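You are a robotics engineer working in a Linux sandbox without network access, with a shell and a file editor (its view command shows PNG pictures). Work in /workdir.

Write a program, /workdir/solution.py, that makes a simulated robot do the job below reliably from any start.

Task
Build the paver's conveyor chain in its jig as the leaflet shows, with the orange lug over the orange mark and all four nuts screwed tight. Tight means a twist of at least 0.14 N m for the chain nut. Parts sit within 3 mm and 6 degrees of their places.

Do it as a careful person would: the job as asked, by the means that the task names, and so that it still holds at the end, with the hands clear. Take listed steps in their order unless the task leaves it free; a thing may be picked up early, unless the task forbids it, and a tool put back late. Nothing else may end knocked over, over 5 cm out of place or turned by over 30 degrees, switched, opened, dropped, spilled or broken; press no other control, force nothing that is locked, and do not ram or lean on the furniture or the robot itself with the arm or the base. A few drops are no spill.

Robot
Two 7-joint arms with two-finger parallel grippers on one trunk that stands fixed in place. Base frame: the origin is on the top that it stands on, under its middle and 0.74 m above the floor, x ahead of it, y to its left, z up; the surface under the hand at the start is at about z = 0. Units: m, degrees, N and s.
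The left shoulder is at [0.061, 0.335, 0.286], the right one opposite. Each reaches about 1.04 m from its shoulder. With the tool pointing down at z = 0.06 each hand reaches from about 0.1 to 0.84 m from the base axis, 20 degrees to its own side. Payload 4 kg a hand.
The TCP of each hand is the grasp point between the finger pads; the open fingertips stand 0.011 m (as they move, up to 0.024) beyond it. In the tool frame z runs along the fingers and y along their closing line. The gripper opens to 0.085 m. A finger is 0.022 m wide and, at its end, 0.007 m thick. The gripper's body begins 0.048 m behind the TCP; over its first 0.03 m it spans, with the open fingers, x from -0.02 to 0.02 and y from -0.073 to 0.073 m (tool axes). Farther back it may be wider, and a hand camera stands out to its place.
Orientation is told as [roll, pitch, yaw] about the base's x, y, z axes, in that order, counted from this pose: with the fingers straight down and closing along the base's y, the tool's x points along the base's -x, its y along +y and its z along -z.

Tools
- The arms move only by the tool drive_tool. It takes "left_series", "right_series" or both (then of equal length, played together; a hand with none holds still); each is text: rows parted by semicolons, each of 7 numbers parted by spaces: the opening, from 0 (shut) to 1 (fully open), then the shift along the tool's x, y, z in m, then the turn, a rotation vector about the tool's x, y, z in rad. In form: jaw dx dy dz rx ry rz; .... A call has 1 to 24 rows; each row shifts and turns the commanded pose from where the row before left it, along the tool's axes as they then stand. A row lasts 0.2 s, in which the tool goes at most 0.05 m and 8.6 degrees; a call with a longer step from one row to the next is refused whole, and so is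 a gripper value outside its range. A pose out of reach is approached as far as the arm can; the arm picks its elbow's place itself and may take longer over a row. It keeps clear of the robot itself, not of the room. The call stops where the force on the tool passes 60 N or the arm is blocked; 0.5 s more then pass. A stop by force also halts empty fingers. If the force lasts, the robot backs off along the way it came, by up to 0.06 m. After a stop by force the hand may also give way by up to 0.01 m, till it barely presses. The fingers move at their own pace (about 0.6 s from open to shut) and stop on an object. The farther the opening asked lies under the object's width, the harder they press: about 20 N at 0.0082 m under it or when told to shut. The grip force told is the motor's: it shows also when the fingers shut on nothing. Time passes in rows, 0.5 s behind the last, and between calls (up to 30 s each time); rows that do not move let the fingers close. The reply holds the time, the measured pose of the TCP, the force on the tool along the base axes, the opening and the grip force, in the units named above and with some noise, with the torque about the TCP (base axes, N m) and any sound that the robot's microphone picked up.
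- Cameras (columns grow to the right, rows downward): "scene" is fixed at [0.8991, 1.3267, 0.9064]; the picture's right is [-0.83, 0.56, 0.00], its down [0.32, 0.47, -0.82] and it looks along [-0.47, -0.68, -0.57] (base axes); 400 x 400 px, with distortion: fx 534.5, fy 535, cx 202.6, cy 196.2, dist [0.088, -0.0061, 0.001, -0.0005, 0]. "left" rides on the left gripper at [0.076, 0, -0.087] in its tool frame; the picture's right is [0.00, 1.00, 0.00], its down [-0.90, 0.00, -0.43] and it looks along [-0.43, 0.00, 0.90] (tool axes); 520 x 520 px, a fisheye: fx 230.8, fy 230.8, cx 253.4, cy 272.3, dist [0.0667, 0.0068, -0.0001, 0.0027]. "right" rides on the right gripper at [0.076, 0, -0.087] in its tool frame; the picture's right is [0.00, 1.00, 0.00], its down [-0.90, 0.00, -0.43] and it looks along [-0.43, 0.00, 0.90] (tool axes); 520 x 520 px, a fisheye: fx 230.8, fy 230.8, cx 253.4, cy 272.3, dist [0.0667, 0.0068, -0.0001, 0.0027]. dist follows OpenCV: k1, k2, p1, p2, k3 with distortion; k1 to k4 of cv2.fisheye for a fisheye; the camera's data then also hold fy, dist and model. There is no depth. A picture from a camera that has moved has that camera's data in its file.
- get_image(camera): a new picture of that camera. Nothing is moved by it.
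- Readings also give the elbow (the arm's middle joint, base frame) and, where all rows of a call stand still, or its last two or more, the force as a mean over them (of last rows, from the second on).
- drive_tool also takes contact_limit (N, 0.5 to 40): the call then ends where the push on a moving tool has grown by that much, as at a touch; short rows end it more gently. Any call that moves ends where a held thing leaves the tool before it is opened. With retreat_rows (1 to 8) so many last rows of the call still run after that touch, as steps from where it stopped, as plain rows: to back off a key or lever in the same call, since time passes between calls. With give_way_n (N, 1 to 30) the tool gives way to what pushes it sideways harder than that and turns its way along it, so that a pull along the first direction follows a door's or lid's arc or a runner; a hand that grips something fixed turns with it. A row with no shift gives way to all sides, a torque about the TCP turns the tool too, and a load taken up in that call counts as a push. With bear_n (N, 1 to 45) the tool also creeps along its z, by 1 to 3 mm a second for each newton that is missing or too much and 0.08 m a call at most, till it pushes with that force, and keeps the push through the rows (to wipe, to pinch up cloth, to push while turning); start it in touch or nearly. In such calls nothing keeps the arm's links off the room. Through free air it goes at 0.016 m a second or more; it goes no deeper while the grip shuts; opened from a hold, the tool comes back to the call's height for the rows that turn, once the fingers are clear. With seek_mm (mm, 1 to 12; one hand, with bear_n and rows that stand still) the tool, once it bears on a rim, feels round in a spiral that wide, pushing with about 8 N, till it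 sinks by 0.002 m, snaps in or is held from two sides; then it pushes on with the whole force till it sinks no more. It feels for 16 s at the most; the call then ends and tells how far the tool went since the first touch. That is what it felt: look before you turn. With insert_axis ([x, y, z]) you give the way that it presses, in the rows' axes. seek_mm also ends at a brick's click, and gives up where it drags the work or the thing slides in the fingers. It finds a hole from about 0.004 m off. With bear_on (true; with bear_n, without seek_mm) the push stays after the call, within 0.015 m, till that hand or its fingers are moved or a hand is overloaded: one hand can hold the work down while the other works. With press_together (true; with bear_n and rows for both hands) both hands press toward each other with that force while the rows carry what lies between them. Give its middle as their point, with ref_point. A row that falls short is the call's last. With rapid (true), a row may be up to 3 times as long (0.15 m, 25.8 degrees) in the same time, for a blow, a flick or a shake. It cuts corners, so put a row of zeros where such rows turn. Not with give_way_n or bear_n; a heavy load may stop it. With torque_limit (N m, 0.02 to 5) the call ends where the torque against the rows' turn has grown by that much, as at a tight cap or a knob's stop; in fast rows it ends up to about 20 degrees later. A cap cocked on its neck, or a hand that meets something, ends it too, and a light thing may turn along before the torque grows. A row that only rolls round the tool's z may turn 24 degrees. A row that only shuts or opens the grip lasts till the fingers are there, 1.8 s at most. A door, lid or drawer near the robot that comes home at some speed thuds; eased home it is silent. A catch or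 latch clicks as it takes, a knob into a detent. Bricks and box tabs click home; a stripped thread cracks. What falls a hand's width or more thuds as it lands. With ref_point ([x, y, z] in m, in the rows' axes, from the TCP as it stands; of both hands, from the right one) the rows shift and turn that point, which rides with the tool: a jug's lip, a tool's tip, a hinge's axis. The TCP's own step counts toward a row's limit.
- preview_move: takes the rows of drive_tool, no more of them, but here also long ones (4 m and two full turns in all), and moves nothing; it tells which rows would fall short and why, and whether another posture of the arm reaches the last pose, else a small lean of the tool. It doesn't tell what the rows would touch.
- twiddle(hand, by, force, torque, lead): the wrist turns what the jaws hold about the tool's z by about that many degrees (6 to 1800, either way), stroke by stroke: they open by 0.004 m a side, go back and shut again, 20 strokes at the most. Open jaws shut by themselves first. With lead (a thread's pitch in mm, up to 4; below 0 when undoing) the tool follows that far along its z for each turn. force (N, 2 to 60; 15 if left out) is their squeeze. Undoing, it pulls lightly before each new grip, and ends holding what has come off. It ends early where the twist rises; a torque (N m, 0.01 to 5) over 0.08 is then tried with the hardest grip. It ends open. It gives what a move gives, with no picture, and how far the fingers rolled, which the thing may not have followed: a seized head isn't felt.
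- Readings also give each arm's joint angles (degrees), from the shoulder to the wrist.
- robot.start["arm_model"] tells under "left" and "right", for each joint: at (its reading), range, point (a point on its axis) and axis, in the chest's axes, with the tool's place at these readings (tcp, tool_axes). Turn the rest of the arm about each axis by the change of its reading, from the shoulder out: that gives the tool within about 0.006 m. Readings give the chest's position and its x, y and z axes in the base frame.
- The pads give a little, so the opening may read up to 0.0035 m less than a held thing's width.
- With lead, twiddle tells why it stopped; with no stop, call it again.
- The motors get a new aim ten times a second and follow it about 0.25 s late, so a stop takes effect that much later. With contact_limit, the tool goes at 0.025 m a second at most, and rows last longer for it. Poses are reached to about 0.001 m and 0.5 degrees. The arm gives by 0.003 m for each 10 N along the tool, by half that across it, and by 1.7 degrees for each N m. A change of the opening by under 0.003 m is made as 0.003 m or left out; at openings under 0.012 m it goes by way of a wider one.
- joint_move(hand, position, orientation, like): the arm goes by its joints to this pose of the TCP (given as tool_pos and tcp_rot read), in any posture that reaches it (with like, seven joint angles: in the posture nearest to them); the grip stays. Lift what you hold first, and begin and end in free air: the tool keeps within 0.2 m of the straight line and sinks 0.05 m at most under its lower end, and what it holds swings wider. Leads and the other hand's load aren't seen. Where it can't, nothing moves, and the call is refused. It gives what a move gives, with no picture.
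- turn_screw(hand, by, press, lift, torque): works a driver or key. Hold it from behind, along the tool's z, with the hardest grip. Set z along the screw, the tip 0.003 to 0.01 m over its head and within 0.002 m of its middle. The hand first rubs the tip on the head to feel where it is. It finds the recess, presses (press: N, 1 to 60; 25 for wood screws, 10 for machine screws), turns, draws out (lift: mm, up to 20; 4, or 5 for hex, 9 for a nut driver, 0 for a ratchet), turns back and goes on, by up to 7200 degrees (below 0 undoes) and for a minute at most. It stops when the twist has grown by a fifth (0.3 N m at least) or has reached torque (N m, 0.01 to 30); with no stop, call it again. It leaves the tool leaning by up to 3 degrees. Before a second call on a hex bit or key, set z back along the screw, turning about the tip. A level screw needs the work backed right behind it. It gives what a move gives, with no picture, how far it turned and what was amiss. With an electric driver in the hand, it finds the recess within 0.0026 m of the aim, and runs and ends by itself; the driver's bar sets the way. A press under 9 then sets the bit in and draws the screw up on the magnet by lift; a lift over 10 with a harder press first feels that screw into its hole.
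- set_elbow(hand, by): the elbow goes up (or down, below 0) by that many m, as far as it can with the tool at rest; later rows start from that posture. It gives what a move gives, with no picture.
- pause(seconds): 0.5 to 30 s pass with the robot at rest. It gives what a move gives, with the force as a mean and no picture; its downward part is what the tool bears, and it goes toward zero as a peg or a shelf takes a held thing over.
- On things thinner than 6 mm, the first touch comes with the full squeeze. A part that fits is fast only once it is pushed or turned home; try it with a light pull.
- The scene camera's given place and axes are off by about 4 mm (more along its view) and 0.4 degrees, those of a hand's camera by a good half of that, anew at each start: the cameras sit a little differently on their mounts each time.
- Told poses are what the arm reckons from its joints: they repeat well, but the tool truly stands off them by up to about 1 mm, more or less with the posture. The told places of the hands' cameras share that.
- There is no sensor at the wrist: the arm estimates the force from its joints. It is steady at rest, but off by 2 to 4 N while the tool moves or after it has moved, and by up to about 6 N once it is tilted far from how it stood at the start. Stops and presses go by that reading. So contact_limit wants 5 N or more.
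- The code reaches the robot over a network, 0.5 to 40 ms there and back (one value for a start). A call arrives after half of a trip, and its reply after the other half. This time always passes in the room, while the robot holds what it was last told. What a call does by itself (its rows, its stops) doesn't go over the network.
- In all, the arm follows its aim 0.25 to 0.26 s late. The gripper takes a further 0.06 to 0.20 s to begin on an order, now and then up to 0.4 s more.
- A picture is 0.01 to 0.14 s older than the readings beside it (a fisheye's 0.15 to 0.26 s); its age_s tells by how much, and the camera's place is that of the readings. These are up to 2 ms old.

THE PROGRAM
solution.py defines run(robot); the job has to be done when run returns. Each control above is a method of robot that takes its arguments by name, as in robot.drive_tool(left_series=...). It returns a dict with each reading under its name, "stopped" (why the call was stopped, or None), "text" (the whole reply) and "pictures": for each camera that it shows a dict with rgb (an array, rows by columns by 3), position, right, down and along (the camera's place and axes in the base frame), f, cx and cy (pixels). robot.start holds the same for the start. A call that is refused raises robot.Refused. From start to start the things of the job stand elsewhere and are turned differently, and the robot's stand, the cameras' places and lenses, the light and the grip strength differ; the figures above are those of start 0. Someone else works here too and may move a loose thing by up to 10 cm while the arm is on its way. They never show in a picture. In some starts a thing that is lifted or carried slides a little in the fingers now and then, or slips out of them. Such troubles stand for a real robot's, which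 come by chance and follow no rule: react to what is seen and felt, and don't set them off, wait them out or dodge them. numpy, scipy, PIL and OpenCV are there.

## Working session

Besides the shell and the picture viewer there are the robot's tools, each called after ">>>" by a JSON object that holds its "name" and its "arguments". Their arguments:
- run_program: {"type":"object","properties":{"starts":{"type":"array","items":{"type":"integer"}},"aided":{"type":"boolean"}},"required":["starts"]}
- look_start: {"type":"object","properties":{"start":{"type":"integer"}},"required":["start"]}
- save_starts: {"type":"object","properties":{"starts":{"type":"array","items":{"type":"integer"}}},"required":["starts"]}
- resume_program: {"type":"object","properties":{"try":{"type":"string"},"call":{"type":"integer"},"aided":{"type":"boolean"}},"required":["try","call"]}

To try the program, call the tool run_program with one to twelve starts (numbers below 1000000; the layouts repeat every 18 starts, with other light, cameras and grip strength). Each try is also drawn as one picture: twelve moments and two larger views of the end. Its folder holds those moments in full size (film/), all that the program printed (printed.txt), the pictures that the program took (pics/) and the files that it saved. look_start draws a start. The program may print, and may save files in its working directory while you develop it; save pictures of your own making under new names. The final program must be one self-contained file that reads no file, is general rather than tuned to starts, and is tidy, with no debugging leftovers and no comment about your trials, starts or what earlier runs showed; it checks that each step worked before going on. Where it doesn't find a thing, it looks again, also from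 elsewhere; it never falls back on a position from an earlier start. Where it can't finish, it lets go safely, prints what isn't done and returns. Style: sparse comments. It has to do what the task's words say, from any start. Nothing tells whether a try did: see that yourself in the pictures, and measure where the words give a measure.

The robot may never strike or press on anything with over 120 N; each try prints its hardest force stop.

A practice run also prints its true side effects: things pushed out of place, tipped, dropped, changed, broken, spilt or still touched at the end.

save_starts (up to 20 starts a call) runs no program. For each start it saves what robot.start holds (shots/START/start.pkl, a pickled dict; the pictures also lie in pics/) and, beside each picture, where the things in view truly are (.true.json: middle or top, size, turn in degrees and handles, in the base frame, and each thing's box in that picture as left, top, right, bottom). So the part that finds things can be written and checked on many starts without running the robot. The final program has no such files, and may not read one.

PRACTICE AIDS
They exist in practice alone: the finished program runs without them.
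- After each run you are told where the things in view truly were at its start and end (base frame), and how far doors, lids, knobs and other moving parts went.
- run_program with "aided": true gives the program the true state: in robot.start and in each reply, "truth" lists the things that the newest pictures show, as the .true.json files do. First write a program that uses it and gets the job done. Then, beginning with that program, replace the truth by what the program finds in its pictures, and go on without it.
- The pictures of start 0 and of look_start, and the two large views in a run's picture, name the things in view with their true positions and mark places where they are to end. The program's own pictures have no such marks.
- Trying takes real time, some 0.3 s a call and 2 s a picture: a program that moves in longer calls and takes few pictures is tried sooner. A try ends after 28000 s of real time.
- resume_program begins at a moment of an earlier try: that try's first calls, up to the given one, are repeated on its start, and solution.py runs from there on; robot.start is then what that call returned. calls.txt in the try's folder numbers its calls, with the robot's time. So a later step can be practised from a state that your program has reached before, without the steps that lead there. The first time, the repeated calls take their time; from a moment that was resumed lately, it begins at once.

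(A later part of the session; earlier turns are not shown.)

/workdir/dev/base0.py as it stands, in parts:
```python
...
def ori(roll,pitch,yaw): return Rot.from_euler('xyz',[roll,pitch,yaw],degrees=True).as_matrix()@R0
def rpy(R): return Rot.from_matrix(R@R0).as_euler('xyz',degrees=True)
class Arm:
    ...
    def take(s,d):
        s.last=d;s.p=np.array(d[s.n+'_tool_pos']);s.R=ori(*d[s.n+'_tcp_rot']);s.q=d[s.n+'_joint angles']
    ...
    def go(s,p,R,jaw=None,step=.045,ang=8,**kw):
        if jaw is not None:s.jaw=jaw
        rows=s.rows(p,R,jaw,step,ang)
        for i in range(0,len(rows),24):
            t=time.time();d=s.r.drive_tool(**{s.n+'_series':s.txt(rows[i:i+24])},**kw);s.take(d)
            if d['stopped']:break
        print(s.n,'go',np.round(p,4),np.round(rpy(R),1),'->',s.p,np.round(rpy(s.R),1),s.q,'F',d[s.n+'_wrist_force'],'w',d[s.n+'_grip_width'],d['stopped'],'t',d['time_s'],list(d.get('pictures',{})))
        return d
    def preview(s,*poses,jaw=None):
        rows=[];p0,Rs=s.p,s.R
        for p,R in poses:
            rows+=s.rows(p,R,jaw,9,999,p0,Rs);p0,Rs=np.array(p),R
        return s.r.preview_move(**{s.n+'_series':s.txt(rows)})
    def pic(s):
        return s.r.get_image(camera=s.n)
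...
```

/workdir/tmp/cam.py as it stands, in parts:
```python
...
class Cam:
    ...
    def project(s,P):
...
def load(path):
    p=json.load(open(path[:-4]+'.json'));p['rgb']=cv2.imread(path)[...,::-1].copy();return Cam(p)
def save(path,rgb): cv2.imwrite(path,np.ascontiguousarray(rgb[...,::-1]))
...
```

View /workdir/tmp/a.png

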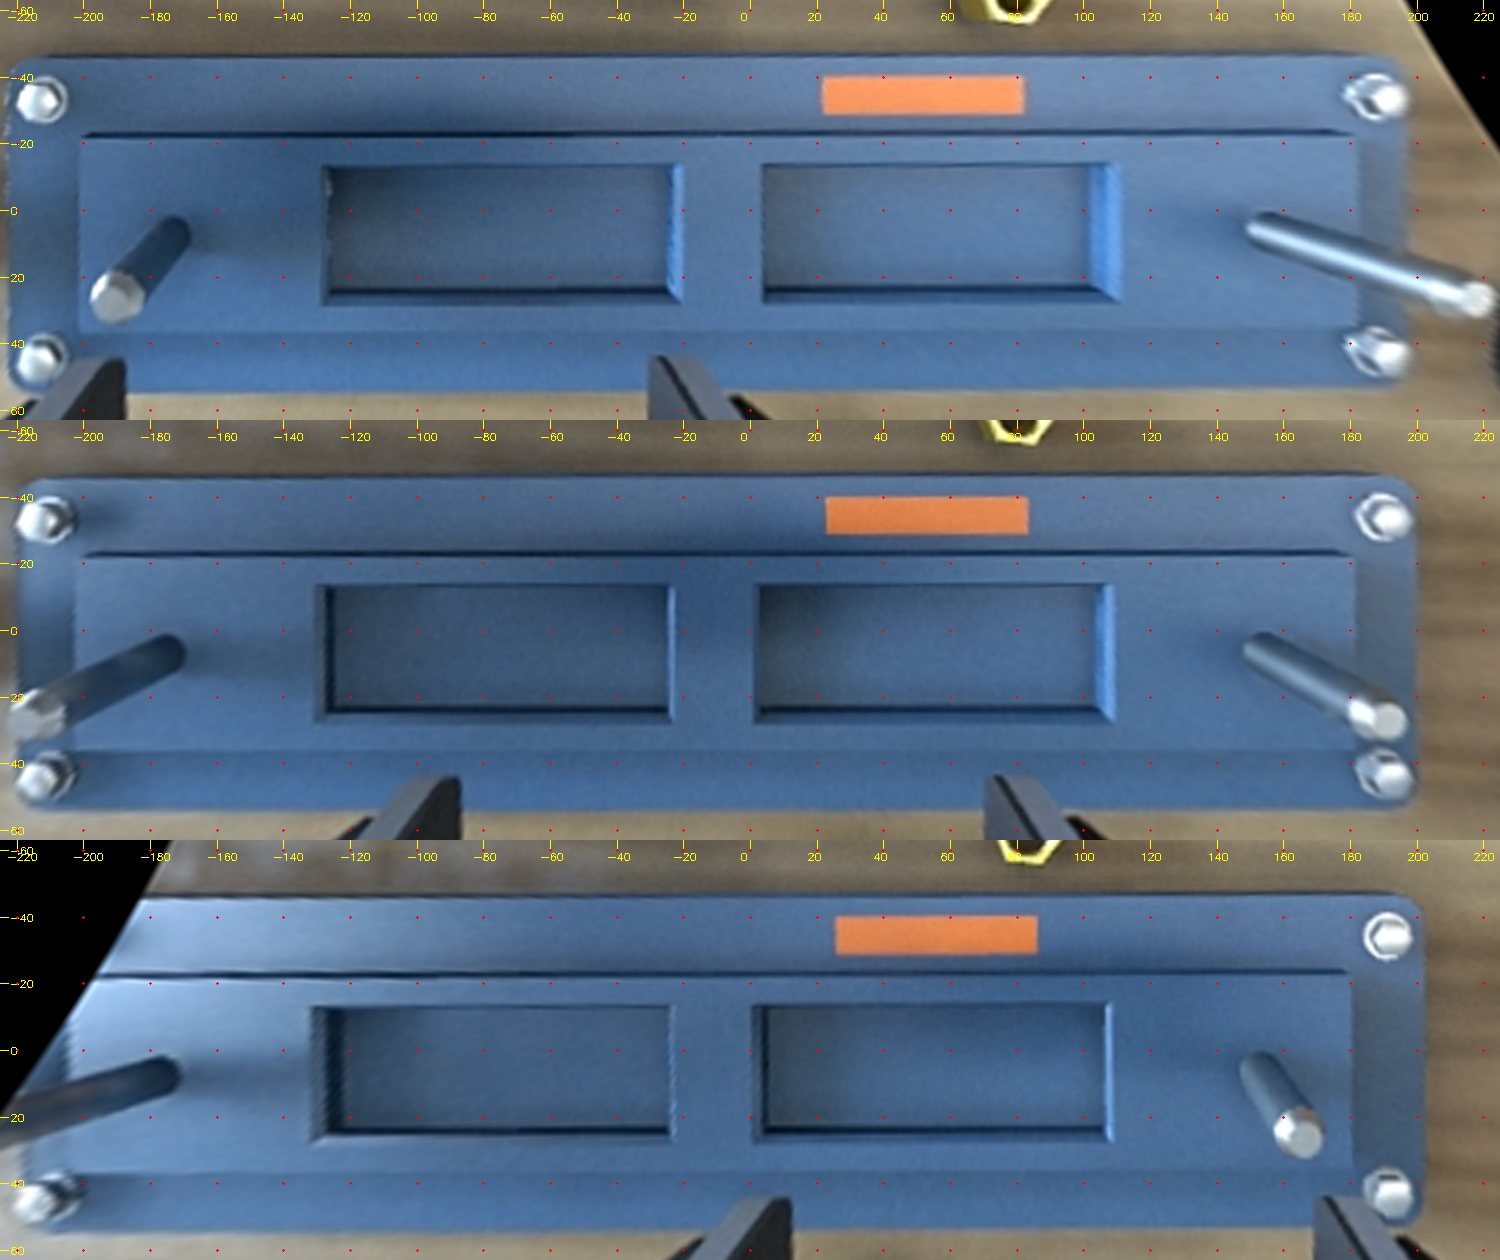

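```bash
cd /workdir && cat > dev/e2.py <<'E'
def tilted(yaw,pitch,roll=0):
    return ori(0,0,yaw)@Rot.from_euler('xy',[roll,pitch],degrees=True).as_matrix()
def probe(A,p,R,jaw):
    p=np.array(p);t=time.time()
    d=A.preview((p-R[:,2]*.12,R),(p,R),jaw=jaw)
    return d['text'].replace('hand would fall short','').replace('the arm would meet','meet')
def run(robot):
    L=Arm(robot,'left');Rr=Arm(robot,'right')
    Rr.go([.30,-.35,.35],ori(0,0,0))
    L.go([.30,.15,.25],ori(0,0,-90))
    L.go([.20,.10,.15],ori(0,0,-150));L.pic()
    L.go([.25,.15,.25],ori(0,0,-90))
    for yaw in(-45,-225):
        for pitch in(-40,-30,-20,-10,0,10,20,30,40):
            for jaw in(1,.45):
                print('L lug',yaw,pitch,jaw,probe(L,[.037,.093,.022],tilted(yaw,pitch),jaw))
    for yaw in range(-240,90,30):
        print('L end',yaw,probe(L,[.022,.123,.022],tilted(yaw,0),.6))
        print('L mid',yaw,probe(L,[.045,.101,.022],tilted(yaw,0),.6))
        print('L end2',yaw,probe(L,[.067,.078,.022],tilted(yaw,0),.6))
    L.go([.35,.6,.35],ori(0,0,0))
    Rr.go([.25,.1,.25],ori(0,0,45))
    for yaw in(-45,135):
        for pitch in(-40,-30,-20,-10,0,10,20,30,40):
            print('R lug',yaw,pitch,probe(Rr,[.037,.093,.022],tilted(yaw,pitch),.8))
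    for yaw in range(-90,240,30):
        print('R end',yaw,probe(Rr,[.022,.123,.022],tilted(yaw,0),.6))
        print('R end2',yaw,probe(Rr,[.067,.078,.022],tilted(yaw,0),.6))
        print('R roller',yaw,probe(Rr,[.0,.213,.022],tilted(yaw,0),.6))
    Rr.go([.25,.05,.2],ori(0,0,150));Rr.pic()
    Rr.go([.22,-.05,.12],ori(0,0,150));Rr.pic()
    robot.get_image(camera='scene')
E
cat dev/base0.py dev/e2.py > solution.py
```

```text
(no output)
```

>>> {"name": "run_program", "arguments": {"starts": [0]}}

```text
start 0: the program ran to its end; ended at 22 s after 132 calls; force stops 0; side effects: none; picture: runs/003_start0/film.png
truly, at the start (base frame, m): pin link middle [0.56, 0.402, 0.032], turned 119.0 degrees; pin link middle [0.615, 0.535, 0.032], turned -86.0 degrees; bushed link middle [0.369, 0.089, 0.019], turned 22.0 degrees; inner side bar middle [0.251, 0.291, 0.016], turned -42.0 degrees; bushed link middle [0.27, 0.552, 0.019], turned 42.0 degrees; inner side bar middle [0.184, 0.241, 0.016], turned -45.0 degrees; bushed link middle [0.332, 0.413, 0.019], turned 152.0 degrees; inner side bar middle [0.138, 0.195, 0.016], turned -45.0 degrees; chain roller middle [0.001, 0.213, 0.013], turned 45.0 degrees; chain roller middle [0.129, 0.001, 0.013], turned 19.0 degrees; chain roller middle [0.298, 0.021, 0.013], turned -134.0 degrees; chain roller middle [0.2, -0.187, 0.013], turned 131.0 degrees; chain roller middle [0.201, -0.078, 0.013], turned -173.0 degrees; chain roller middle [0.175, 0.037, 0.013], turned -49.0 degrees; outer side bar middle [0.091, 0.148, 0.016], turned -45.0 degrees; slat lug bar middle [0.037, 0.093, 0.016], turned -45.0 degrees
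truly, at the end (base frame, m): pin link middle [0.56, 0.402, 0.032], turned 119.0 degrees; pin link middle [0.615, 0.535, 0.032], turned -86.0 degrees; bushed link middle [0.369, 0.089, 0.019], turned 22.0 degrees; inner side bar middle [0.251, 0.291, 0.016], turned -42.0 degrees; bushed link middle [0.27, 0.552, 0.019], turned 42.0 degrees; inner side bar middle [0.184, 0.241, 0.016], turned -45.0 degrees; bushed link middle [0.332, 0.413, 0.019], turned 152.0 degrees; inner side bar middle [0.138, 0.195, 0.016], turned -45.0 degrees; chain roller middle [0.001, 0.213, 0.013], turned 45.0 degrees; chain roller middle [0.129, 0.001, 0.013], turned 19.0 degrees; chain roller middle [0.298, 0.021, 0.013], turned -134.0 degrees; chain roller middle [0.2, -0.187, 0.013], turned 131.0 degrees; chain roller middle [0.201, -0.078, 0.013], turned -173.0 degrees; chain roller middle [0.175, 0.037, 0.013], turned -49.0 degrees; outer side bar middle [0.091, 0.148, 0.016], turned -45.0 degrees; slat lug bar middle [0.037, 0.093, 0.016], turned -45.0 degrees
 row is in reach
R end 60 every row is in reach
R end2 60 right : row 2 (row 2: meet the robot's body; short by 0.016 m and 0.0 degrees; no clear posture reaches the last pose from here; it does with the tool turned by [-14.0, -4.0, 0.0] degrees about the base axes)
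R roller 60 every row is in reach
R end 90 every row is in reach
R end2 90 every row is in reach
R roller 90 every row is in reach
R end 120 every row is in reach
R end2 120 right : row 2 (row 2: meet the robot's body; short by 0.038 m and 0.0 degrees; no clear posture reaches the last pose from here; it does with the tool turned by [-15.0, 26.0, 0.0] degrees about the base axes)
R roller 120 every row is in reach
R end 150 every row is in reach
R end2 150 right : row 2 (row 2: meet the robot's body; short by 0.046 m and 0.0 degrees; no clear posture reaches the last pose from here)
R roller 150 right : row 1, 2 (row 1: joint 6, 7 at its end (1 is at the shoulder); short by 0.026 m and 9.0 degrees; another posture of the arm reaches the last pose)
R end 180 right : row 1, 2 (row 1: joint 6, 7 at its end (1 is at the shoulder); short by 0.057 m and 29.0 degrees; another posture of the arm reaches the last pose)
R end2 180 right : row 1, 2 (row 1: joint 6, 7 at its end (1 is at the shoulder); short by 0.044 m and 28.0 degrees; another posture of the arm reaches the last pose)
R roller 180 right : row 1, 2 (row 1: joint 6, 7 at its end (1 is at the shoulder); short by 0.09 m and 40.0 degrees; another posture of the arm reaches the last pose)
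R end 210 right : row 1, 2 (row 1: joint 6, 7 at its end (1 is at the shoulder); short by 0.101 m and 65.0 degrees; another posture of the arm reaches the last pose)
R end2 210 right : row 1, 2 (row 1: joint 6, 7 at its end (1 is at the shoulder); short by 0.085 m and 65.0 degrees; another posture of the arm reaches the last pose)
R roller 210 right : row 1, 2 (row 1: joint 6, 7 at its end (1 is at the shoulder); short by 0.133 m and 72.0 degrees; no clear posture reaches the last pose from here; it does with the tool turned by [13.0, 8.0, 0.0] degrees about the base axes)
right go [0.25 0.05 0.2 ] [  0.   0. 150.] -> [0.2491 0.0557 0.2098] [-3.000e-01 -1.000e-01  1.264e+02] [27.6, 79.2, -119.5, 97.0, 74.4, 117.2, 175.2] F [0.0, -0.5, -0.4] w 0.0852 None t 21.2 []
right go [ 0.22 -0.05  0.12] [  0.   0. 150.] -> [0.2428 0.0373 0.1944] [-5.000e-01 -1.000e-01  1.301e+02] [26.5, 81.4, -120.6, 102.2, 74.1, 117.4, 175.3] F [-0.6, 0.0, -0.6] w 0.0852 None t 21.9 []
```

```bash
cd /workdir; d=$(ls -d runs/*|tail -1); cut -c1-260 $d/printed.txt | sed 's/the robot.s body/body/; s/no clear posture reaches the last pose from here/NONE/; s/degrees/deg/g'
```

```text
right go [ 0.3  -0.35  0.35] [0. 0. 0.] -> [ 0.2952 -0.3292  0.3506] [ 0.3 -0.2  0.3] [33.2, -13.0, 25.7, 108.6, 5.3, 82.9, 171.6] F [-8.2, 32.6, 3.4] w 0.0775 None t 2.5 []
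left go [0.3  0.15 0.25] [  0.   0. -90.] -> [0.2997 0.1498 0.2499] [  0.    0.1 -90.1] [41.7, 2.9, 5.1, 114.9, -0.1, 62.3, -126.4] F [0.0, 2.2, 0.1] w 0.0852 None t 5.5 []
left go [0.2  0.1  0.15] [   0.    0. -150.] -> [0.2006 0.0998 0.1497] [ 3.000e-01 -1.000e-01 -1.501e+02] [50.3, 9.6, -9.0, 130.8, 2.2, 39.5, -90.7] F [2.4, -0.4, 2.2] w 0.0852 None t 7.6 []
left go [0.25 0.15 0.25] [  0.   0. -90.] -> [0.2501 0.1497 0.2507] [  0.1   0.  -89.5] [43.2, -2.3, -0.1, 119.9, 0.0, 62.3, -133.8] F [0.4, 0.1, -0.8] w 0.0852 None t 9.8 []
L lug -45 -40 1 left : row 1, 2 (row 1: joint 4 at its end (1 is at the shoulder); short by 0.183 m and 36.0 deg; NONE; it does with the tool turned by [-2.0, -13.0, 7.0] deg about the base axes)
L lug -45 -40 0.45 left : row 1, 2 (row 1: joint 4 at its end (1 is at the shoulder); short by 0.183 m and 36.0 deg; NONE; it does with the tool turned by [-2.0, -13.0, 7.0] deg about the base axes)
L lug -45 -30 1 left : row 1, 2 (row 1: joint 4 at its end (1 is at the shoulder); short by 0.146 m and 28.0 deg; NONE)
L lug -45 -30 0.45 left : row 1, 2 (row 1: joint 4 at its end (1 is at the shoulder); short by 0.146 m and 28.0 deg; NONE)
L lug -45 -20 1 left : row 1, 2 (row 1: joint 4 at its end (1 is at the shoulder); short by 0.086 m and 15.0 deg; NONE)
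L lug -45 -20 0.45 left : row 1, 2 (row 1: joint 4 at its end (1 is at the shoulder); short by 0.086 m and 15.0 deg; NONE)
L lug -45 -10 1 left : row 2 (row 2: joint 4 at its end (1 is at the shoulder); short by 0.078 m and 0.0 deg; NONE)
L lug -45 -10 0.45 left : row 2 (row 2: joint 4 at its end (1 is at the shoulder); short by 0.078 m and 0.0 deg; NONE)
L lug -45 0 1 left : row 2 (row 2: meet body; short by 0.036 m and 0.0 deg; NONE)
L lug -45 0 0.45 left : row 2 (row 2: meet body; short by 0.036 m and 0.0 deg; NONE)
L lug -45 10 1 left : row 2 (row 2: meet body; short by 0.041 m and 0.0 deg; NONE)
L lug -45 10 0.45 left : row 2 (row 2: meet body; short by 0.041 m and 0.0 deg; NONE)
L lug -45 20 1 left : row 2 (row 2: meet body; short by 0.058 m and 0.0 deg; NONE)
L lug -45 20 0.45 left : row 2 (row 2: meet body; short by 0.058 m and 0.0 deg; NONE)
L lug -45 30 1 left : row 2 (row 2: meet body; short by 0.063 m and 0.0 deg; NONE)
L lug -45 30 0.45 left : row 2 (row 2: meet body; short by 0.063 m and 0.0 deg; NONE)
L lug -45 40 1 left : row 2 (row 2: meet body; short by 0.063 m and 0.0 deg; NONE)
L lug -45 40 0.45 left : row 2 (row 2: meet body; short by 0.063 m and 0.0 deg; NONE)
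L lug -225 -40 1 left : row 2 (row 2: meet body; short by 0.064 m and 0.0 deg; NONE)
L lug -225 -40 0.45 left : row 2 (row 2: meet body; short by 0.064 m and 0.0 deg; NONE)
L lug -225 -30 1 left : row 2 (row 2: meet body; short by 0.063 m and 0.0 deg; NONE)
L lug -225 -30 0.45 left : row 2 (row 2: meet body; short by 0.063 m and 0.0 deg; NONE)
L lug -225 -20 1 left : row 2 (row 2: meet body; short by 0.058 m and 0.0 deg; NONE)
L lug -225 -20 0.45 left : row 2 (row 2: meet body; short by 0.058 m and 0.0 deg; NONE)
L lug -225 -10 1 left : row 2 (row 2: meet body; short by 0.041 m and 0.0 deg; NONE)
L lug -225 -10 0.45 left : row 2 (row 2: meet body; short by 0.041 m and 0.0 deg; NONE)
L lug -225 0 1 left : row 2 (row 2: meet body; short by 0.036 m and 0.0 deg; NONE)
L lug -225 0 0.45 left : row 2 (row 2: meet body; short by 0.036 m and 0.0 deg; NONE)
L lug -225 10 1 left : row 2 (row 2: joint 4 at its end (1 is at the shoulder); short by 0.086 m and 0.0 deg; NONE)
L lug -225 10 0.45 left : row 2 (row 2: joint 4 at its end (1 is at the shoulder); short by 0.086 m and 0.0 deg; NONE)
L lug -225 20 1 left : row 1, 2 (row 1: joint 4 at its end (1 is at the shoulder); short by 0.005 m and 3.0 deg; NONE)
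L lug -225 20 0.45 left : row 1, 2 (row 1: joint 4 at its end (1 is at the shoulder); short by 0.005 m and 3.0 deg; NONE)
L lug -225 30 1 left : row 1, 2 (row 1: joint 4, 7 at its end (1 is at the shoulder); short by 0.071 m and 35.0 deg; NONE)
L lug -225 30 0.45 left : row 1, 2 (row 1: joint 4, 7 at its end (1 is at the shoulder); short by 0.071 m and 35.0 deg; NONE)
L lug -225 40 1 left : row 1, 2 (row 1: joint 4, 7 at its end (1 is at the shoulder); short by 0.112 m and 52.0 deg; NONE)
L lug -225 40 0.45 left : row 1, 2 (row 1: joint 4, 7 at its end (1 is at the shoulder); short by 0.112 m and 52.0 deg; NONE)
L end -240 left : row 2 (row 2: joint 4 at its end (1 is at the shoulder); short by 0.051 m and 0.0 deg; NONE; it does with the tool turned by [7.0, -13.0, 0.0] deg about the base axes)
L mid -240 every row is in reach
L end2 -240 left : row 2 (row 2: meet body; short by 0.035 m and 0.0 deg; NONE)
L end -210 left : row 2 (row 2: joint 4 at its end (1 is at the shoulder); short by 0.051 m and 0.0 deg; NONE; it does with the tool turned by [4.0, -15.0, 0.0] deg about the base axes)
L mid -210 left : row 2 (row 2: meet body; short by 0.006 m and 0.0 deg; NONE)
L end2 -210 left : row 2 (row 2: meet body; short by 0.044 m and 0.0 deg; NONE)
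L end -180 left : row 2 (row 2: joint 4, 7 at its end (1 is at the shoulder); short by 0.051 m and 0.0 deg; NONE; it does with the tool turned by [0.0, -15.0, 0.0] deg about the base axes)
L mid -180 every row is in reach
L end2 -180 every row is in reach
L end -150 left : row 2 (row 2: joint 4, 7 at its end (1 is at the shoulder); short by 0.061 m and 0.0 deg; NONE; it does with the tool turned by [13.0, 7.0, 0.0] deg about the base axes)
L mid -150 every row is in reach
L end2 -150 every row is in reach
L end -120 left : row 2 (row 2: joint 4, 7 at its end (1 is at the shoulder); short by 0.067 m and 0.0 deg; NONE; it does with the tool turned by [8.0, 13.0, 0.0] deg about the base axes)
L mid -120 every row is in reach
L end2 -120 every row is in reach
L end -90 left : row 2 (row 2: joint 4 at its end (1 is at the shoulder); short by 0.057 m and 0.0 deg; NONE; it does with the tool turned by [11.0, 11.0, 0.0] deg about the base axes)
L mid -90 every row is in reach
L end2 -90 every row is in reach
L end -60 left : row 2 (row 2: joint 4 at its end (1 is at the shoulder); short by 0.057 m and 0.0 deg; NONE; it does with the tool turned by [4.0, 14.0, 0.0] deg about the base axes)
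L mid -60 every row is in reach
L end2 -60 left : row 2 (row 2: meet body; short by 0.035 m and 0.0 deg; NONE)
L end -30 left : row 2 (row 2: joint 4 at its end (1 is at the shoulder); short by 0.057 m and 0.0 deg; NONE; it does with the tool turned by [8.0, 13.0, 0.0] deg about the base axes)
L mid -30 left : row 2 (row 2: meet body; short by 0.004 m and 0.0 deg; NONE)
L end2 -30 left : row 2 (row 2: meet body; short by 0.045 m and 0.0 deg; NONE)
L end 0 left : row 2 (row 2: joint 4, 7 at its end (1 is at the shoulder); short by 0.06 m and 0.0 deg; NONE; it does with the tool turned by [0.0, -15.0, 0.0] deg about the base axes)
L mid 0 every row is in reach
L end2 0 every row is in reach
L end 30 left : row 1, 2 (row 1: meet body; short by 0.028 m and 14.0 deg; NONE; it does with the tool turned by [4.0, 14.0, 0.0] deg about the base axes)
L mid 30 left : row 1, 2 (row 1: meet body; short by 0.045 m and 23.0 deg; another posture of the arm reaches the last pose)
L end2 30 left : row 1, 2 (row 1: meet body; short by 0.053 m and 28.0 deg; another posture of the arm reaches the last pose)
L end 60 left : row 1, 2 (row 1: meet body; short by 0.079 m and 47.0 deg; NONE; it does with the tool turned by [8.0, 13.0, 0.0] deg about the base axes)
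L mid 60 left : row 1, 2 (row 1: meet body; short by 0.086 m and 54.0 deg; NONE; it does with the tool turned by [15.0, 26.0, 0.0] deg about the base axes)
L end2 60 left : row 1, 2 (row 1: meet body; short by 0.091 m and 60.0 deg; NONE; it does with the tool turned by [-4.0, 15.0, 0.0] deg about the base axes)
left go [0.35 0.6  0.35] [0. 0. 0.] -> [0.3525 0.5983 0.3521] [ 0.3  0.1 -0.2] [-1.1, 14.9, 54.8, 86.5, -11.9, 84.7, -123.7] F [0.2, 0.1, 0.0] w 0.0852 None t 13.7 []
right go [0.25 0.1  0.25] [ 0.  0. 45.] -> [0.2572 0.0786 0.247 ] [-0.1  0.4 44.5] [61.7, 23.0, -3.4, 88.8, 1.4, 68.5, 159.2] F [-0.8, -0.2, -0.6] w 0.0852 None t 17.0 []
R lug -45 -40 right : row 2 (row 2: meet body; short by 0.016 m and 0.0 deg; NONE)
R lug -45 -30 right : row 2 (row 2: meet body; short by 0.02 m and 0.0 deg; NONE; it does with the tool turned by [-28.0, -2.0, -11.0] deg about the base axes)
R lug -45 -20 right : row 2 (row 2: meet body; short by 0.026 m and 0.0 deg; NONE)
R lug -45 -10 right : row 2 (row 2: meet body; short by 0.035 m and 0.0 deg; NONE)
R lug -45 0 right : row 2 (row 2: meet body; short by 0.039 m and 0.0 deg; NONE)
R lug -45 10 right : row 2 (row 2: meet body; short by 0.048 m and 0.0 deg; NONE)
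R lug -45 20 right : row 2 (row 2: meet body; short by 0.059 m and 0.0 deg; NONE)
R lug -45 30 right : row 2 (row 2: meet body; short by 0.06 m and 0.0 deg; NONE)
R lug -45 40 right : row 2 (row 2: meet body; short by 0.061 m and 0.0 deg; NONE)
R lug 135 -40 right : row 2 (row 2: meet body; short by 0.061 m and 0.0 deg; NONE)
R lug 135 -30 right : row 2 (row 2: meet body; short by 0.06 m and 0.0 deg; NONE)
R lug 135 -20 right : row 2 (row 2: meet body; short by 0.059 m and 0.0 deg; NONE)
R lug 135 -10 right : row 2 (row 2: meet body; short by 0.047 m and 0.0 deg; NONE)
R lug 135 0 right : row 2 (row 2: meet body; short by 0.039 m and 0.0 deg; NONE)
R lug 135 10 right : row 2 (row 2: meet body; short by 0.035 m and 0.0 deg; NONE)
R lug 135 20 right : row 2 (row 2: meet body; short by 0.026 m and 0.0 deg; NONE)
R lug 135 30 right : row 2 (row 2: meet body; short by 0.02 m and 0.0 deg; NONE; it does with the tool turned by [-28.0, -2.0, -11.0] deg about the base axes)
R lug 135 40 right : row 1, 2 (row 1: joint 6, 7 at its end (1 is at the shoulder); short by 0.012 m and 4.0 deg; NONE)
R end -90 every row is in reach
R end2 -90 every row is in reach
R roller -90 right : row 1, 2 (row 1: meet the other arm; short by 0.072 m and 31.0 deg; NONE; it does with the tool turned by [11.0, 11.0, 0.0] deg about the base axes)
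R end -60 every row is in reach
R end2 -60 right : row 2 (row 2: meet body; short by 0.038 m and 0.0 deg; NONE; it does with the tool turned by [-15.0, 26.0, 0.0] deg about the base axes)
R roller -60 every row is in reach
R end -30 every row is in reach
R end2 -30 right : row 2 (row 2: meet body; short by 0.045 m and 0.0 deg; NONE)
R roller -30 every row is in reach
R end 0 every row is in reach
R end2 0 every row is in reach
R roller 0 every row is in reach
R end 30 every row is in reach
R end2 30 right : row 2 (row 2: meet body; short by 0.043 m and 0.0 deg; NONE; it does with the tool turned by [-13.0, -8.0, 0.0] deg about the base axes)
R roller 30 every row is in reach
R end 60 every row is in reach
R end2 60 right : row 2 (row 2: meet body; short by 0.016 m and 0.0 deg; NONE; it does with the tool turned by [-14.0, -4.0, 0.0] deg about the base axes)
R roller 60 every row is in reach
R end 90 every row is in reach
R end2 90 every row is in reach
R roller 90 every row is in reach
R end 120 every row is in reach
R end2 120 right : row 2 (row 2: meet body; short by 0.038 m and 0.0 deg; NONE; it does with the tool turned by [-15.0, 26.0, 0.0] deg about the base axes)
R roller 120 every row is in reach
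R end 150 every row is in reach
R end2 150 right : row 2 (row 2: meet body; short by 0.046 m and 0.0 deg; NONE)
R roller 150 right : row 1, 2 (row 1: joint 6, 7 at its end (1 is at the shoulder); short by 0.026 m and 9.0 deg; another posture of the arm reaches the last pose)
R end 180 right : row 1, 2 (row 1: joint 6, 7 at its end (1 is at the shoulder); short by 0.057 m and 29.0 deg; another posture of the arm reaches the last pose)
R end2 180 right : row 1, 2 (row 1: joint 6, 7 at its end (1 is at the shoulder); short by 0.044 m and 28.0 deg; another posture of the arm reaches the last pose)
R roller 180 right : row 1, 2 (row 1: joint 6, 7 at its end (1 is at the shoulder); short by 0.09 m and 40.0 deg; another posture of the arm reaches the last pose)
R end 210 right : row 1, 2 (row 1: joint 6, 7 at its end (1 is at the shoulder); short by 0.101 m and 65.0 deg; another posture of the arm reaches the last pose)
R end2 210 right : row 1, 2 (row 1: joint 6, 7 at its end (1 is at the shoulder); short by 0.085 m and 65.0 deg; another posture of the arm reaches the last pose)
R roller 210 right : row 1, 2 (row 1: joint 6, 7 at its end (1 is at the shoulder); short by 0.133 m and 72.0 deg; NONE; it does with the tool turned by [13.0, 8.0, 0.0] deg about the base axes)
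right go [0.25 0.05 0.2 ] [  0.   0. 150.] -> [0.2491 0.0557 0.2098] [-3.000e-01 -1.000e-01  1.264e+02] [27.6, 79.2, -119.5, 97.0, 74.4, 117.2, 175.2] F [0.0, -0.5, -0.4] w 0.0852 None t 21.2 []
right go [ 0.22 -0.05  0.12] [  0.   0. 150.] -> [0.2428 0.0373 0.1944] [-5.000e-01 -1.000e-01  1.301e+02] [26.5, 81.4, -120.6, 102.2, 74.1, 117.4, 175.3] F [-0.6, 0.0, -0.6] w 0.0852 None t 21.9 []
```

```bash
cd /workdir && ls runs/003_start0/pics | grep png | tr '\n' ' '; python3 - <<'E'
import sys,glob;sys.path.insert(0,'tmp')
from cam import *
f=sorted(glob.glob('runs/003_start0/pics/*.png'))[3:]
ims=[cv2.resize(cv2.imread(x),(700,700),interpolation=cv2.INTER_CUBIC) for x in f]
cv2.imwrite('tmp/a.png',np.vstack([np.hstack(ims[:2]),np.hstack(ims[2:4])]))
E
```

```text
000_left.png 000_right.png 000_scene.png 005_left.png 132_right.png 134_right.png 135_scene.png 
```

View /workdir/tmp/a.png

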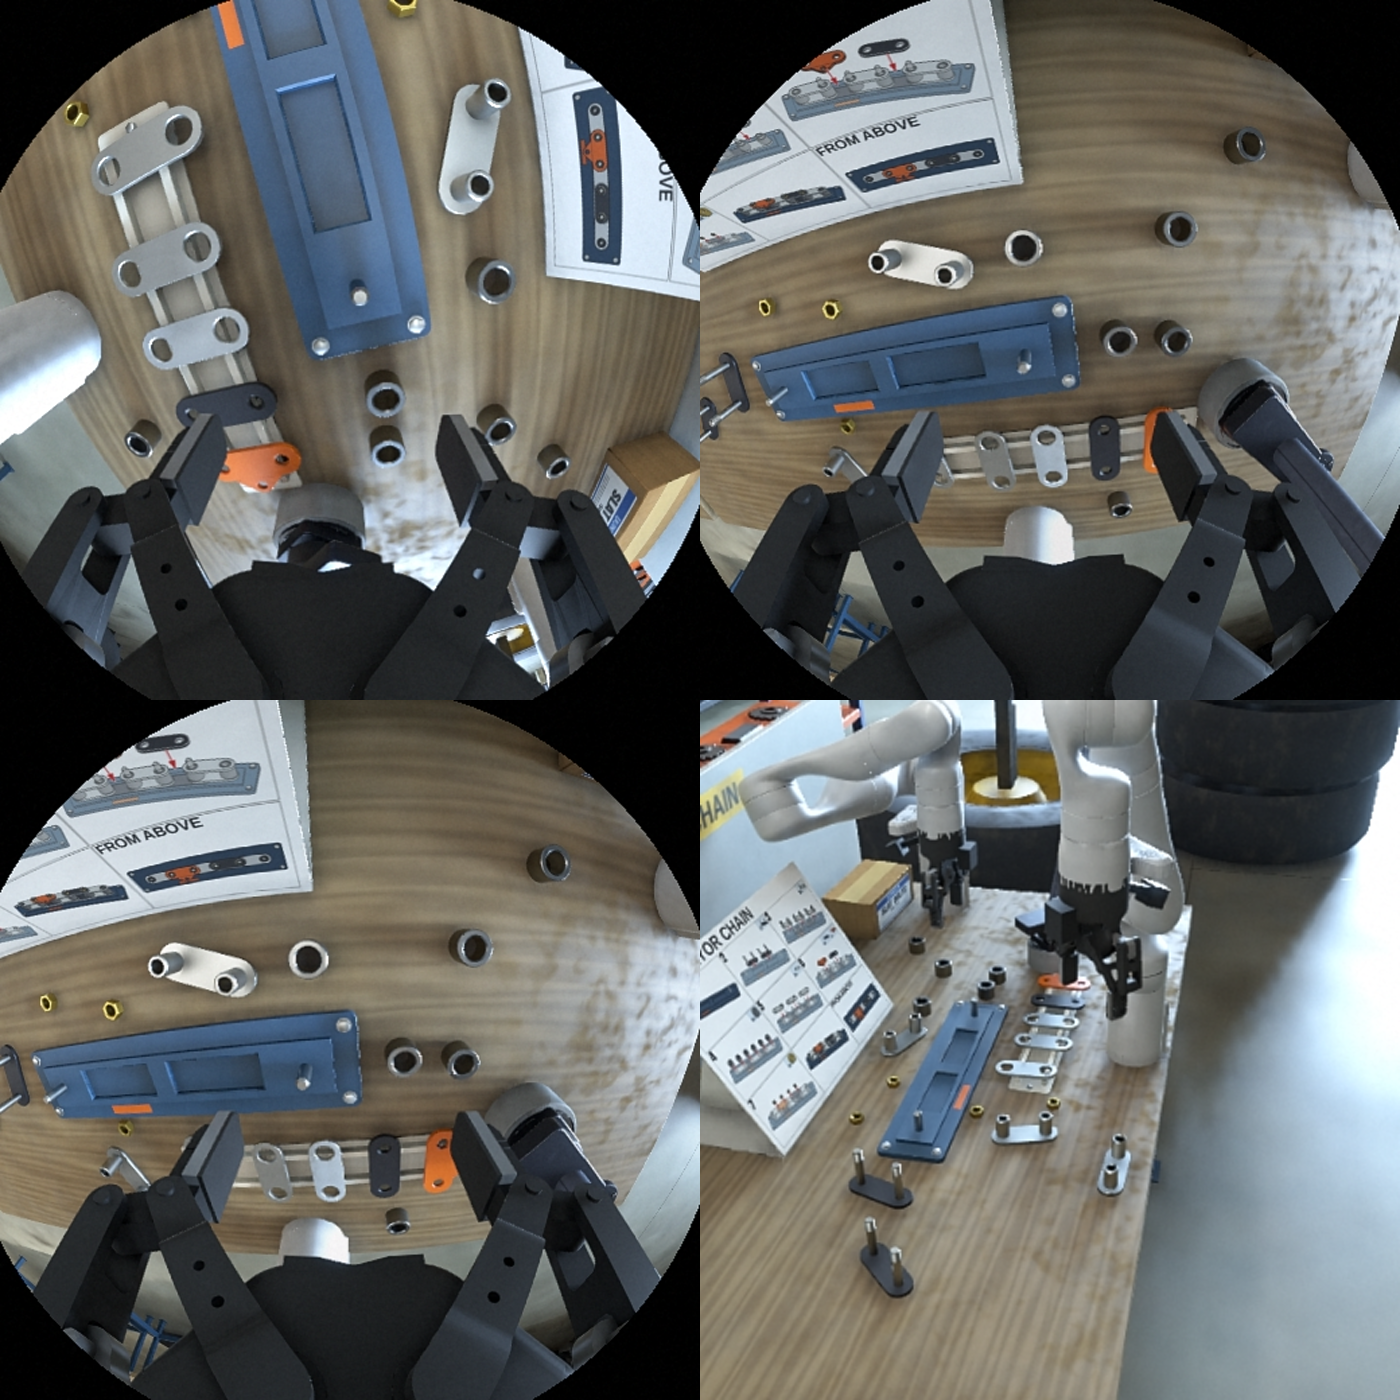

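```bash
cd /workdir && python3 - <<'E'
import sys,glob;sys.path.insert(0,'tmp')
from cam import *
u=np.array([1,1,0])/2**.5;v=np.array([-1,1,0])/2**.5;o=np.array([.3465,.2137,0]);Z=np.array([0,0,1.])
def line(im,C,a,b,col,k):
    P=C.project(np.linspace(a,b,20))*k
    cv2.polylines(im,[P.astype(np.int32)],False,col,1,cv2.LINE_AA)
J=lambda a,b,c:o+u*a+v*b+Z*c
out=[]
print((np.array([.3281,-.027,0])-o)@np.array([u,v]).T,(np.array([.6354,.2588,0])-o)@np.array([u,v]).T,(np.array([.4323,-.1327,0])-o)@np.array([u,v]).T)
for s in (3,4,9,12,2,16):
    C=load(f'shots/{s}/pics/000_scene.png');k=1.3
    im=cv2.resize(C.rgb,None,fx=k,fy=k,interpolation=cv2.INTER_CUBIC)
    L=[J(-.183,-.157,.005),J(.236,-.172,.005),J(.231,-.322,.266),J(-.188,-.307,.266)]
    for i in range(4): line(im,C,L[i],L[(i+1)%4],(255,0,0),k)
    for vv,col in((-.42,(0,255,0)),):
        for z in (0,.4): line(im,C,J(-.7,vv,z),J(.7,vv,z),col,k)
    line(im,C,J(-.7,.33,0),J(.7,.33,0),(255,255,0),k)
    line(im,C,np.zeros(3),Z*.8,(255,0,255),k)
    for a in(-.21,.21): line(im,C,J(a,-.05,.008),J(a,.05,.008),(255,0,0),k)
    out.append(im)
save('tmp/a.png',np.vstack([np.hstack(out[:3]),np.hstack(out[3:])]))
E
```

```text
[-0.18321137 -0.15718984] [ 0.23617366 -0.17239263] [-0.18427203 -0.30561155]
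```

View /workdir/tmp/a.png

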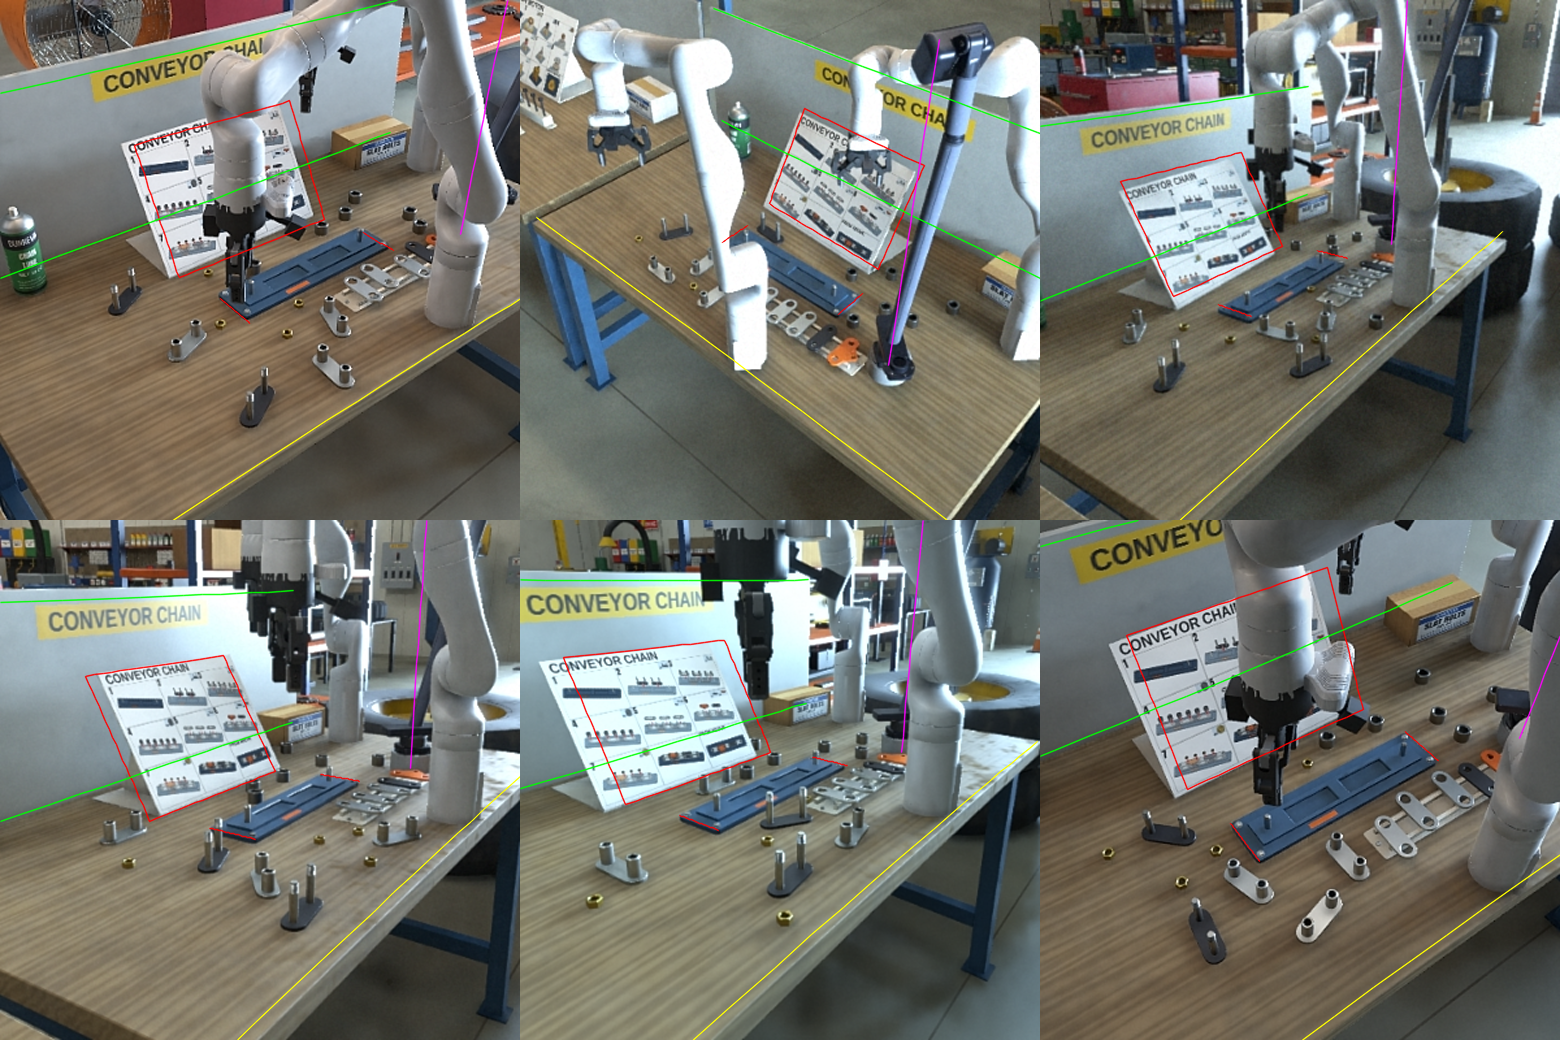

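```bash
cd /workdir && cat > dev/kin0.py <<'E'
class Chain:
    def __init__(s,start,name):
        m=start['arm_model'][name];o=np.array(start['chest position'])
        s.at=np.radians(m['at']);s.lim=np.radians(m['range']);s.pt=np.array(m['point'])+o
        s.ax=np.array(m['axis']);s.ax/=np.linalg.norm(s.ax,axis=1)[:,None]
        s.tcp=np.array(m['tcp'])+o;u,_,v=np.linalg.svd(np.array(m['tool_axes']).T);s.R=u@v
    def fk(s,q):
        R=np.eye(3);t=np.zeros(3);P=[];A=[]
        for i in range(7):
            P.append(R@s.pt[i]+t);A.append(R@s.ax[i])
            Ri=Rot.from_rotvec(s.ax[i]*(q[i]-s.at[i])).as_matrix()
            t=t+R@(s.pt[i]-Ri@s.pt[i]);R=R@Ri
        return R@s.tcp+t,R@s.R,np.array(P),np.array(A)
E
cat dev/base0.py dev/kin0.py > tmp/k.py; python3 - <<'E'
import sys,re;sys.path.insert(0,'tmp')
from k import *
np.set_printoptions(precision=4,suppress=True,linewidth=150)
st=pickle.load(open('shots/0/start.pkl','rb'))
K={n:Chain(st,n) for n in('left','right')}
for n in K:
    p,R,P,A=K[n].fk(np.zeros(7));print(n,p,rpy(R));print(np.hstack([P,A]))
for f in('runs/002_start0/printed.txt','runs/003_start0/printed.txt'):
  for l in open(f):
    m=re.match(r'(\w+) go .*-> \[(.*?)\] \[(.*?)\] \[(.*?)\] F',l)
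    if m:
        p=np.array(m[2].split(),float);r=np.array(m[3].split(),float);q=np.radians(eval(m[4]))
        pp,R,_,_=K[m[1]].fk(q);print(m[1],(pp-p)*1000,rpy(R)-r)
E
```

```text
left [0.06   0.3287 1.3306] [180.      -0.0005  -0.0074]
[[ 0.0601  0.3301  0.1575  0.      0.     -1.    ]
 [ 0.0601  0.3355  0.2858  0.      1.      0.    ]
 [ 0.0601  0.3418  0.4963 -0.      0.      1.    ]
 [ 0.0601  0.3355  0.7066  0.0001  1.      0.    ]
 [ 0.0601  0.329   0.9151 -0.     -0.      1.    ]
 [ 0.0601  0.3289  1.0211  0.0002  1.      0.    ]
 [ 0.0601  0.3287  1.1886 -0.      0.      1.    ]]
right [ 0.0601 -0.3287  1.3305] [-179.9995    0.0029    0.009 ]
[[ 0.0601 -0.3299  0.1575  0.      0.      1.    ]
 [ 0.0601 -0.3353  0.2858 -0.      1.      0.    ]
 [ 0.0601 -0.3417  0.4962 -0.      0.     -1.    ]
 [ 0.0601 -0.3353  0.7066 -0.      1.      0.0001]
 [ 0.0601 -0.3289  0.9151  0.0001 -0.     -1.    ]
 [ 0.0601 -0.3288  1.021  -0.0001  1.      0.    ]
 [ 0.0601 -0.3286  1.1884 -0.0001  0.     -1.    ]]
right [-0.0929  0.7152 -0.1405] [ 0.0123  0.0289 -0.0237]
left [-0.0855  0.0322 -0.4148] [-0.0187  0.0935 -0.0677]
left [ 0.4947 -0.3943  0.1093] [ 0.0687 -0.1058 -0.1309]
left [-0.08    0.6314 -0.1674] [0.0011 0.0842 0.0546]
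left [ 0.4508 -0.0878  0.1327] [ 0.0537 -0.0403 -0.0237]
left [ 0.277  -0.3854  0.0488] [ 0.0452  0.013  -0.0102]
left [-0.1064  0.0405 -0.2227] [-0.0378 -0.0375  0.0412]
left [ 0.326  -0.0946 -0.1872] [ 0.0179  0.0491 -0.0244]
left [ 0.2841 -0.1061 -0.0739] [-0.0332  0.003   0.0286]
left [-0.1203 -0.5474  0.7011] [ 0.0645 -0.0993 -0.0787]
left [0.3064 0.0221 0.4379] [-0.0135 -0.0587  0.0239]
left [-0.2662 -0.5943  0.3295] [ 0.0001 -0.0687 -0.016 ]
left [ 0.126  -0.2318  0.1163] [-0.0582 -0.0437 -0.03  ]
right [-0.066   0.0976 -0.3784] [ 0.0768 -0.0288  0.0057]
left [0.0676 0.0949 0.0662] [ 0.0295  0.0884 -0.0659]
left [-0.1603  0.0201  0.1111] [-0.0609  0.0093 -0.073 ]
left [-0.1292 -0.4204  0.4358] [-0.0245 -0.0664 -0.006 ]
left [ 0.1654 -0.2492  0.2425] [ 0.0153  0.0217 -0.0614]
right [0.2214 0.3939 0.4289] [ 0.0384 -0.145   0.0468]
right [ 0.259  -0.2617  0.1405] [-0.0381  0.06   -0.0408]
right [0.4769 0.0973 0.5446] [-0.0499  0.0429  0.017 ]
```

```bash
cd /workdir && cat > dev/e3.py <<'E'
def show(A,tag,d):
    A.take(d);print(tag,np.round(A.p*1000,1),np.round(rpy(A.R),2),A.q,d[A.n+'_wrist_force'],d[A.n+'_grip_width'],d['time_s'],d['stopped'])
def run(robot):
    np.set_printoptions(suppress=True)
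    L=Arm(robot,'left');Rr=Arm(robot,'right')
    show(Rr,'jm',robot.joint_move(hand='right',position=[.2,-.15,.35],orientation=[0,0,180],like=[50,-20,0,125,0,70,-50]))
    d=robot.joint_move(hand='left',position=[.35,.225,.15],orientation=[0,0,45],like=[20,10,0,125,0,40,110]);show(L,'jm',d);print(d['text'][:200])
    for i in range(2): show(L,'pause',robot.pause(seconds=.5))
    for i in range(2): show(L,'zero',robot.drive_tool(left_series='1 0 0 0 0 0 0'))
    for i in range(5): show(L,'+.3x',robot.drive_tool(left_series='1 0.0003 0 0 0 0 0'))
    for i in range(5): show(L,'-.3x',robot.drive_tool(left_series='1 -0.0003 0 0 0 0 0'))
    for i in range(3):
        show(L,'+90y',robot.drive_tool(left_series='1 0 .045 0 0 0 0;1 0 .045 0 0 0 0'))
        show(L,'pause',robot.pause(seconds=.5))
        show(L,'-90y',robot.drive_tool(left_series='1 0 -.045 0 0 0 0;1 0 -.045 0 0 0 0'))
        show(L,'zero',robot.drive_tool(left_series='1 0 0 0 0 0 0'))
    for i in range(2):
        show(L,'+z',robot.drive_tool(left_series='1 0 0 .04 0 0 0'))
        show(L,'-z',robot.drive_tool(left_series='1 0 0 -.04 0 0 0'))
    for j in(.6,.4,.2,.1,0,1): show(L,f'jaw{j}',robot.drive_tool(left_series=f'{j} 0 0 0 0 0 0'));L.pic()
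    def views(c,z,yaws):
        for y in yaws:
            R=ori(0,0,y);L.go([L.p[0],L.p[1],.12],L.R)
            p=np.array([c[0],c[1],.12])-R[:,0]*.03
            L.go(p,R);p[2]=z;L.go(p,R);robot.pause(seconds=.5);L.pic()
    views((.56,.402),.095,(119,))
    views((.56,.402),.04,(119,))
    views((.332,.413),.06,(152,))
    views((.298,.021),.05,(100,))
    views((.364,.335),.035,(100,))
    views((.3465-.113,.2137-.113),.07,(90,))
E
cat dev/base0.py dev/e3.py > solution.py
```

```text
(no output)
```

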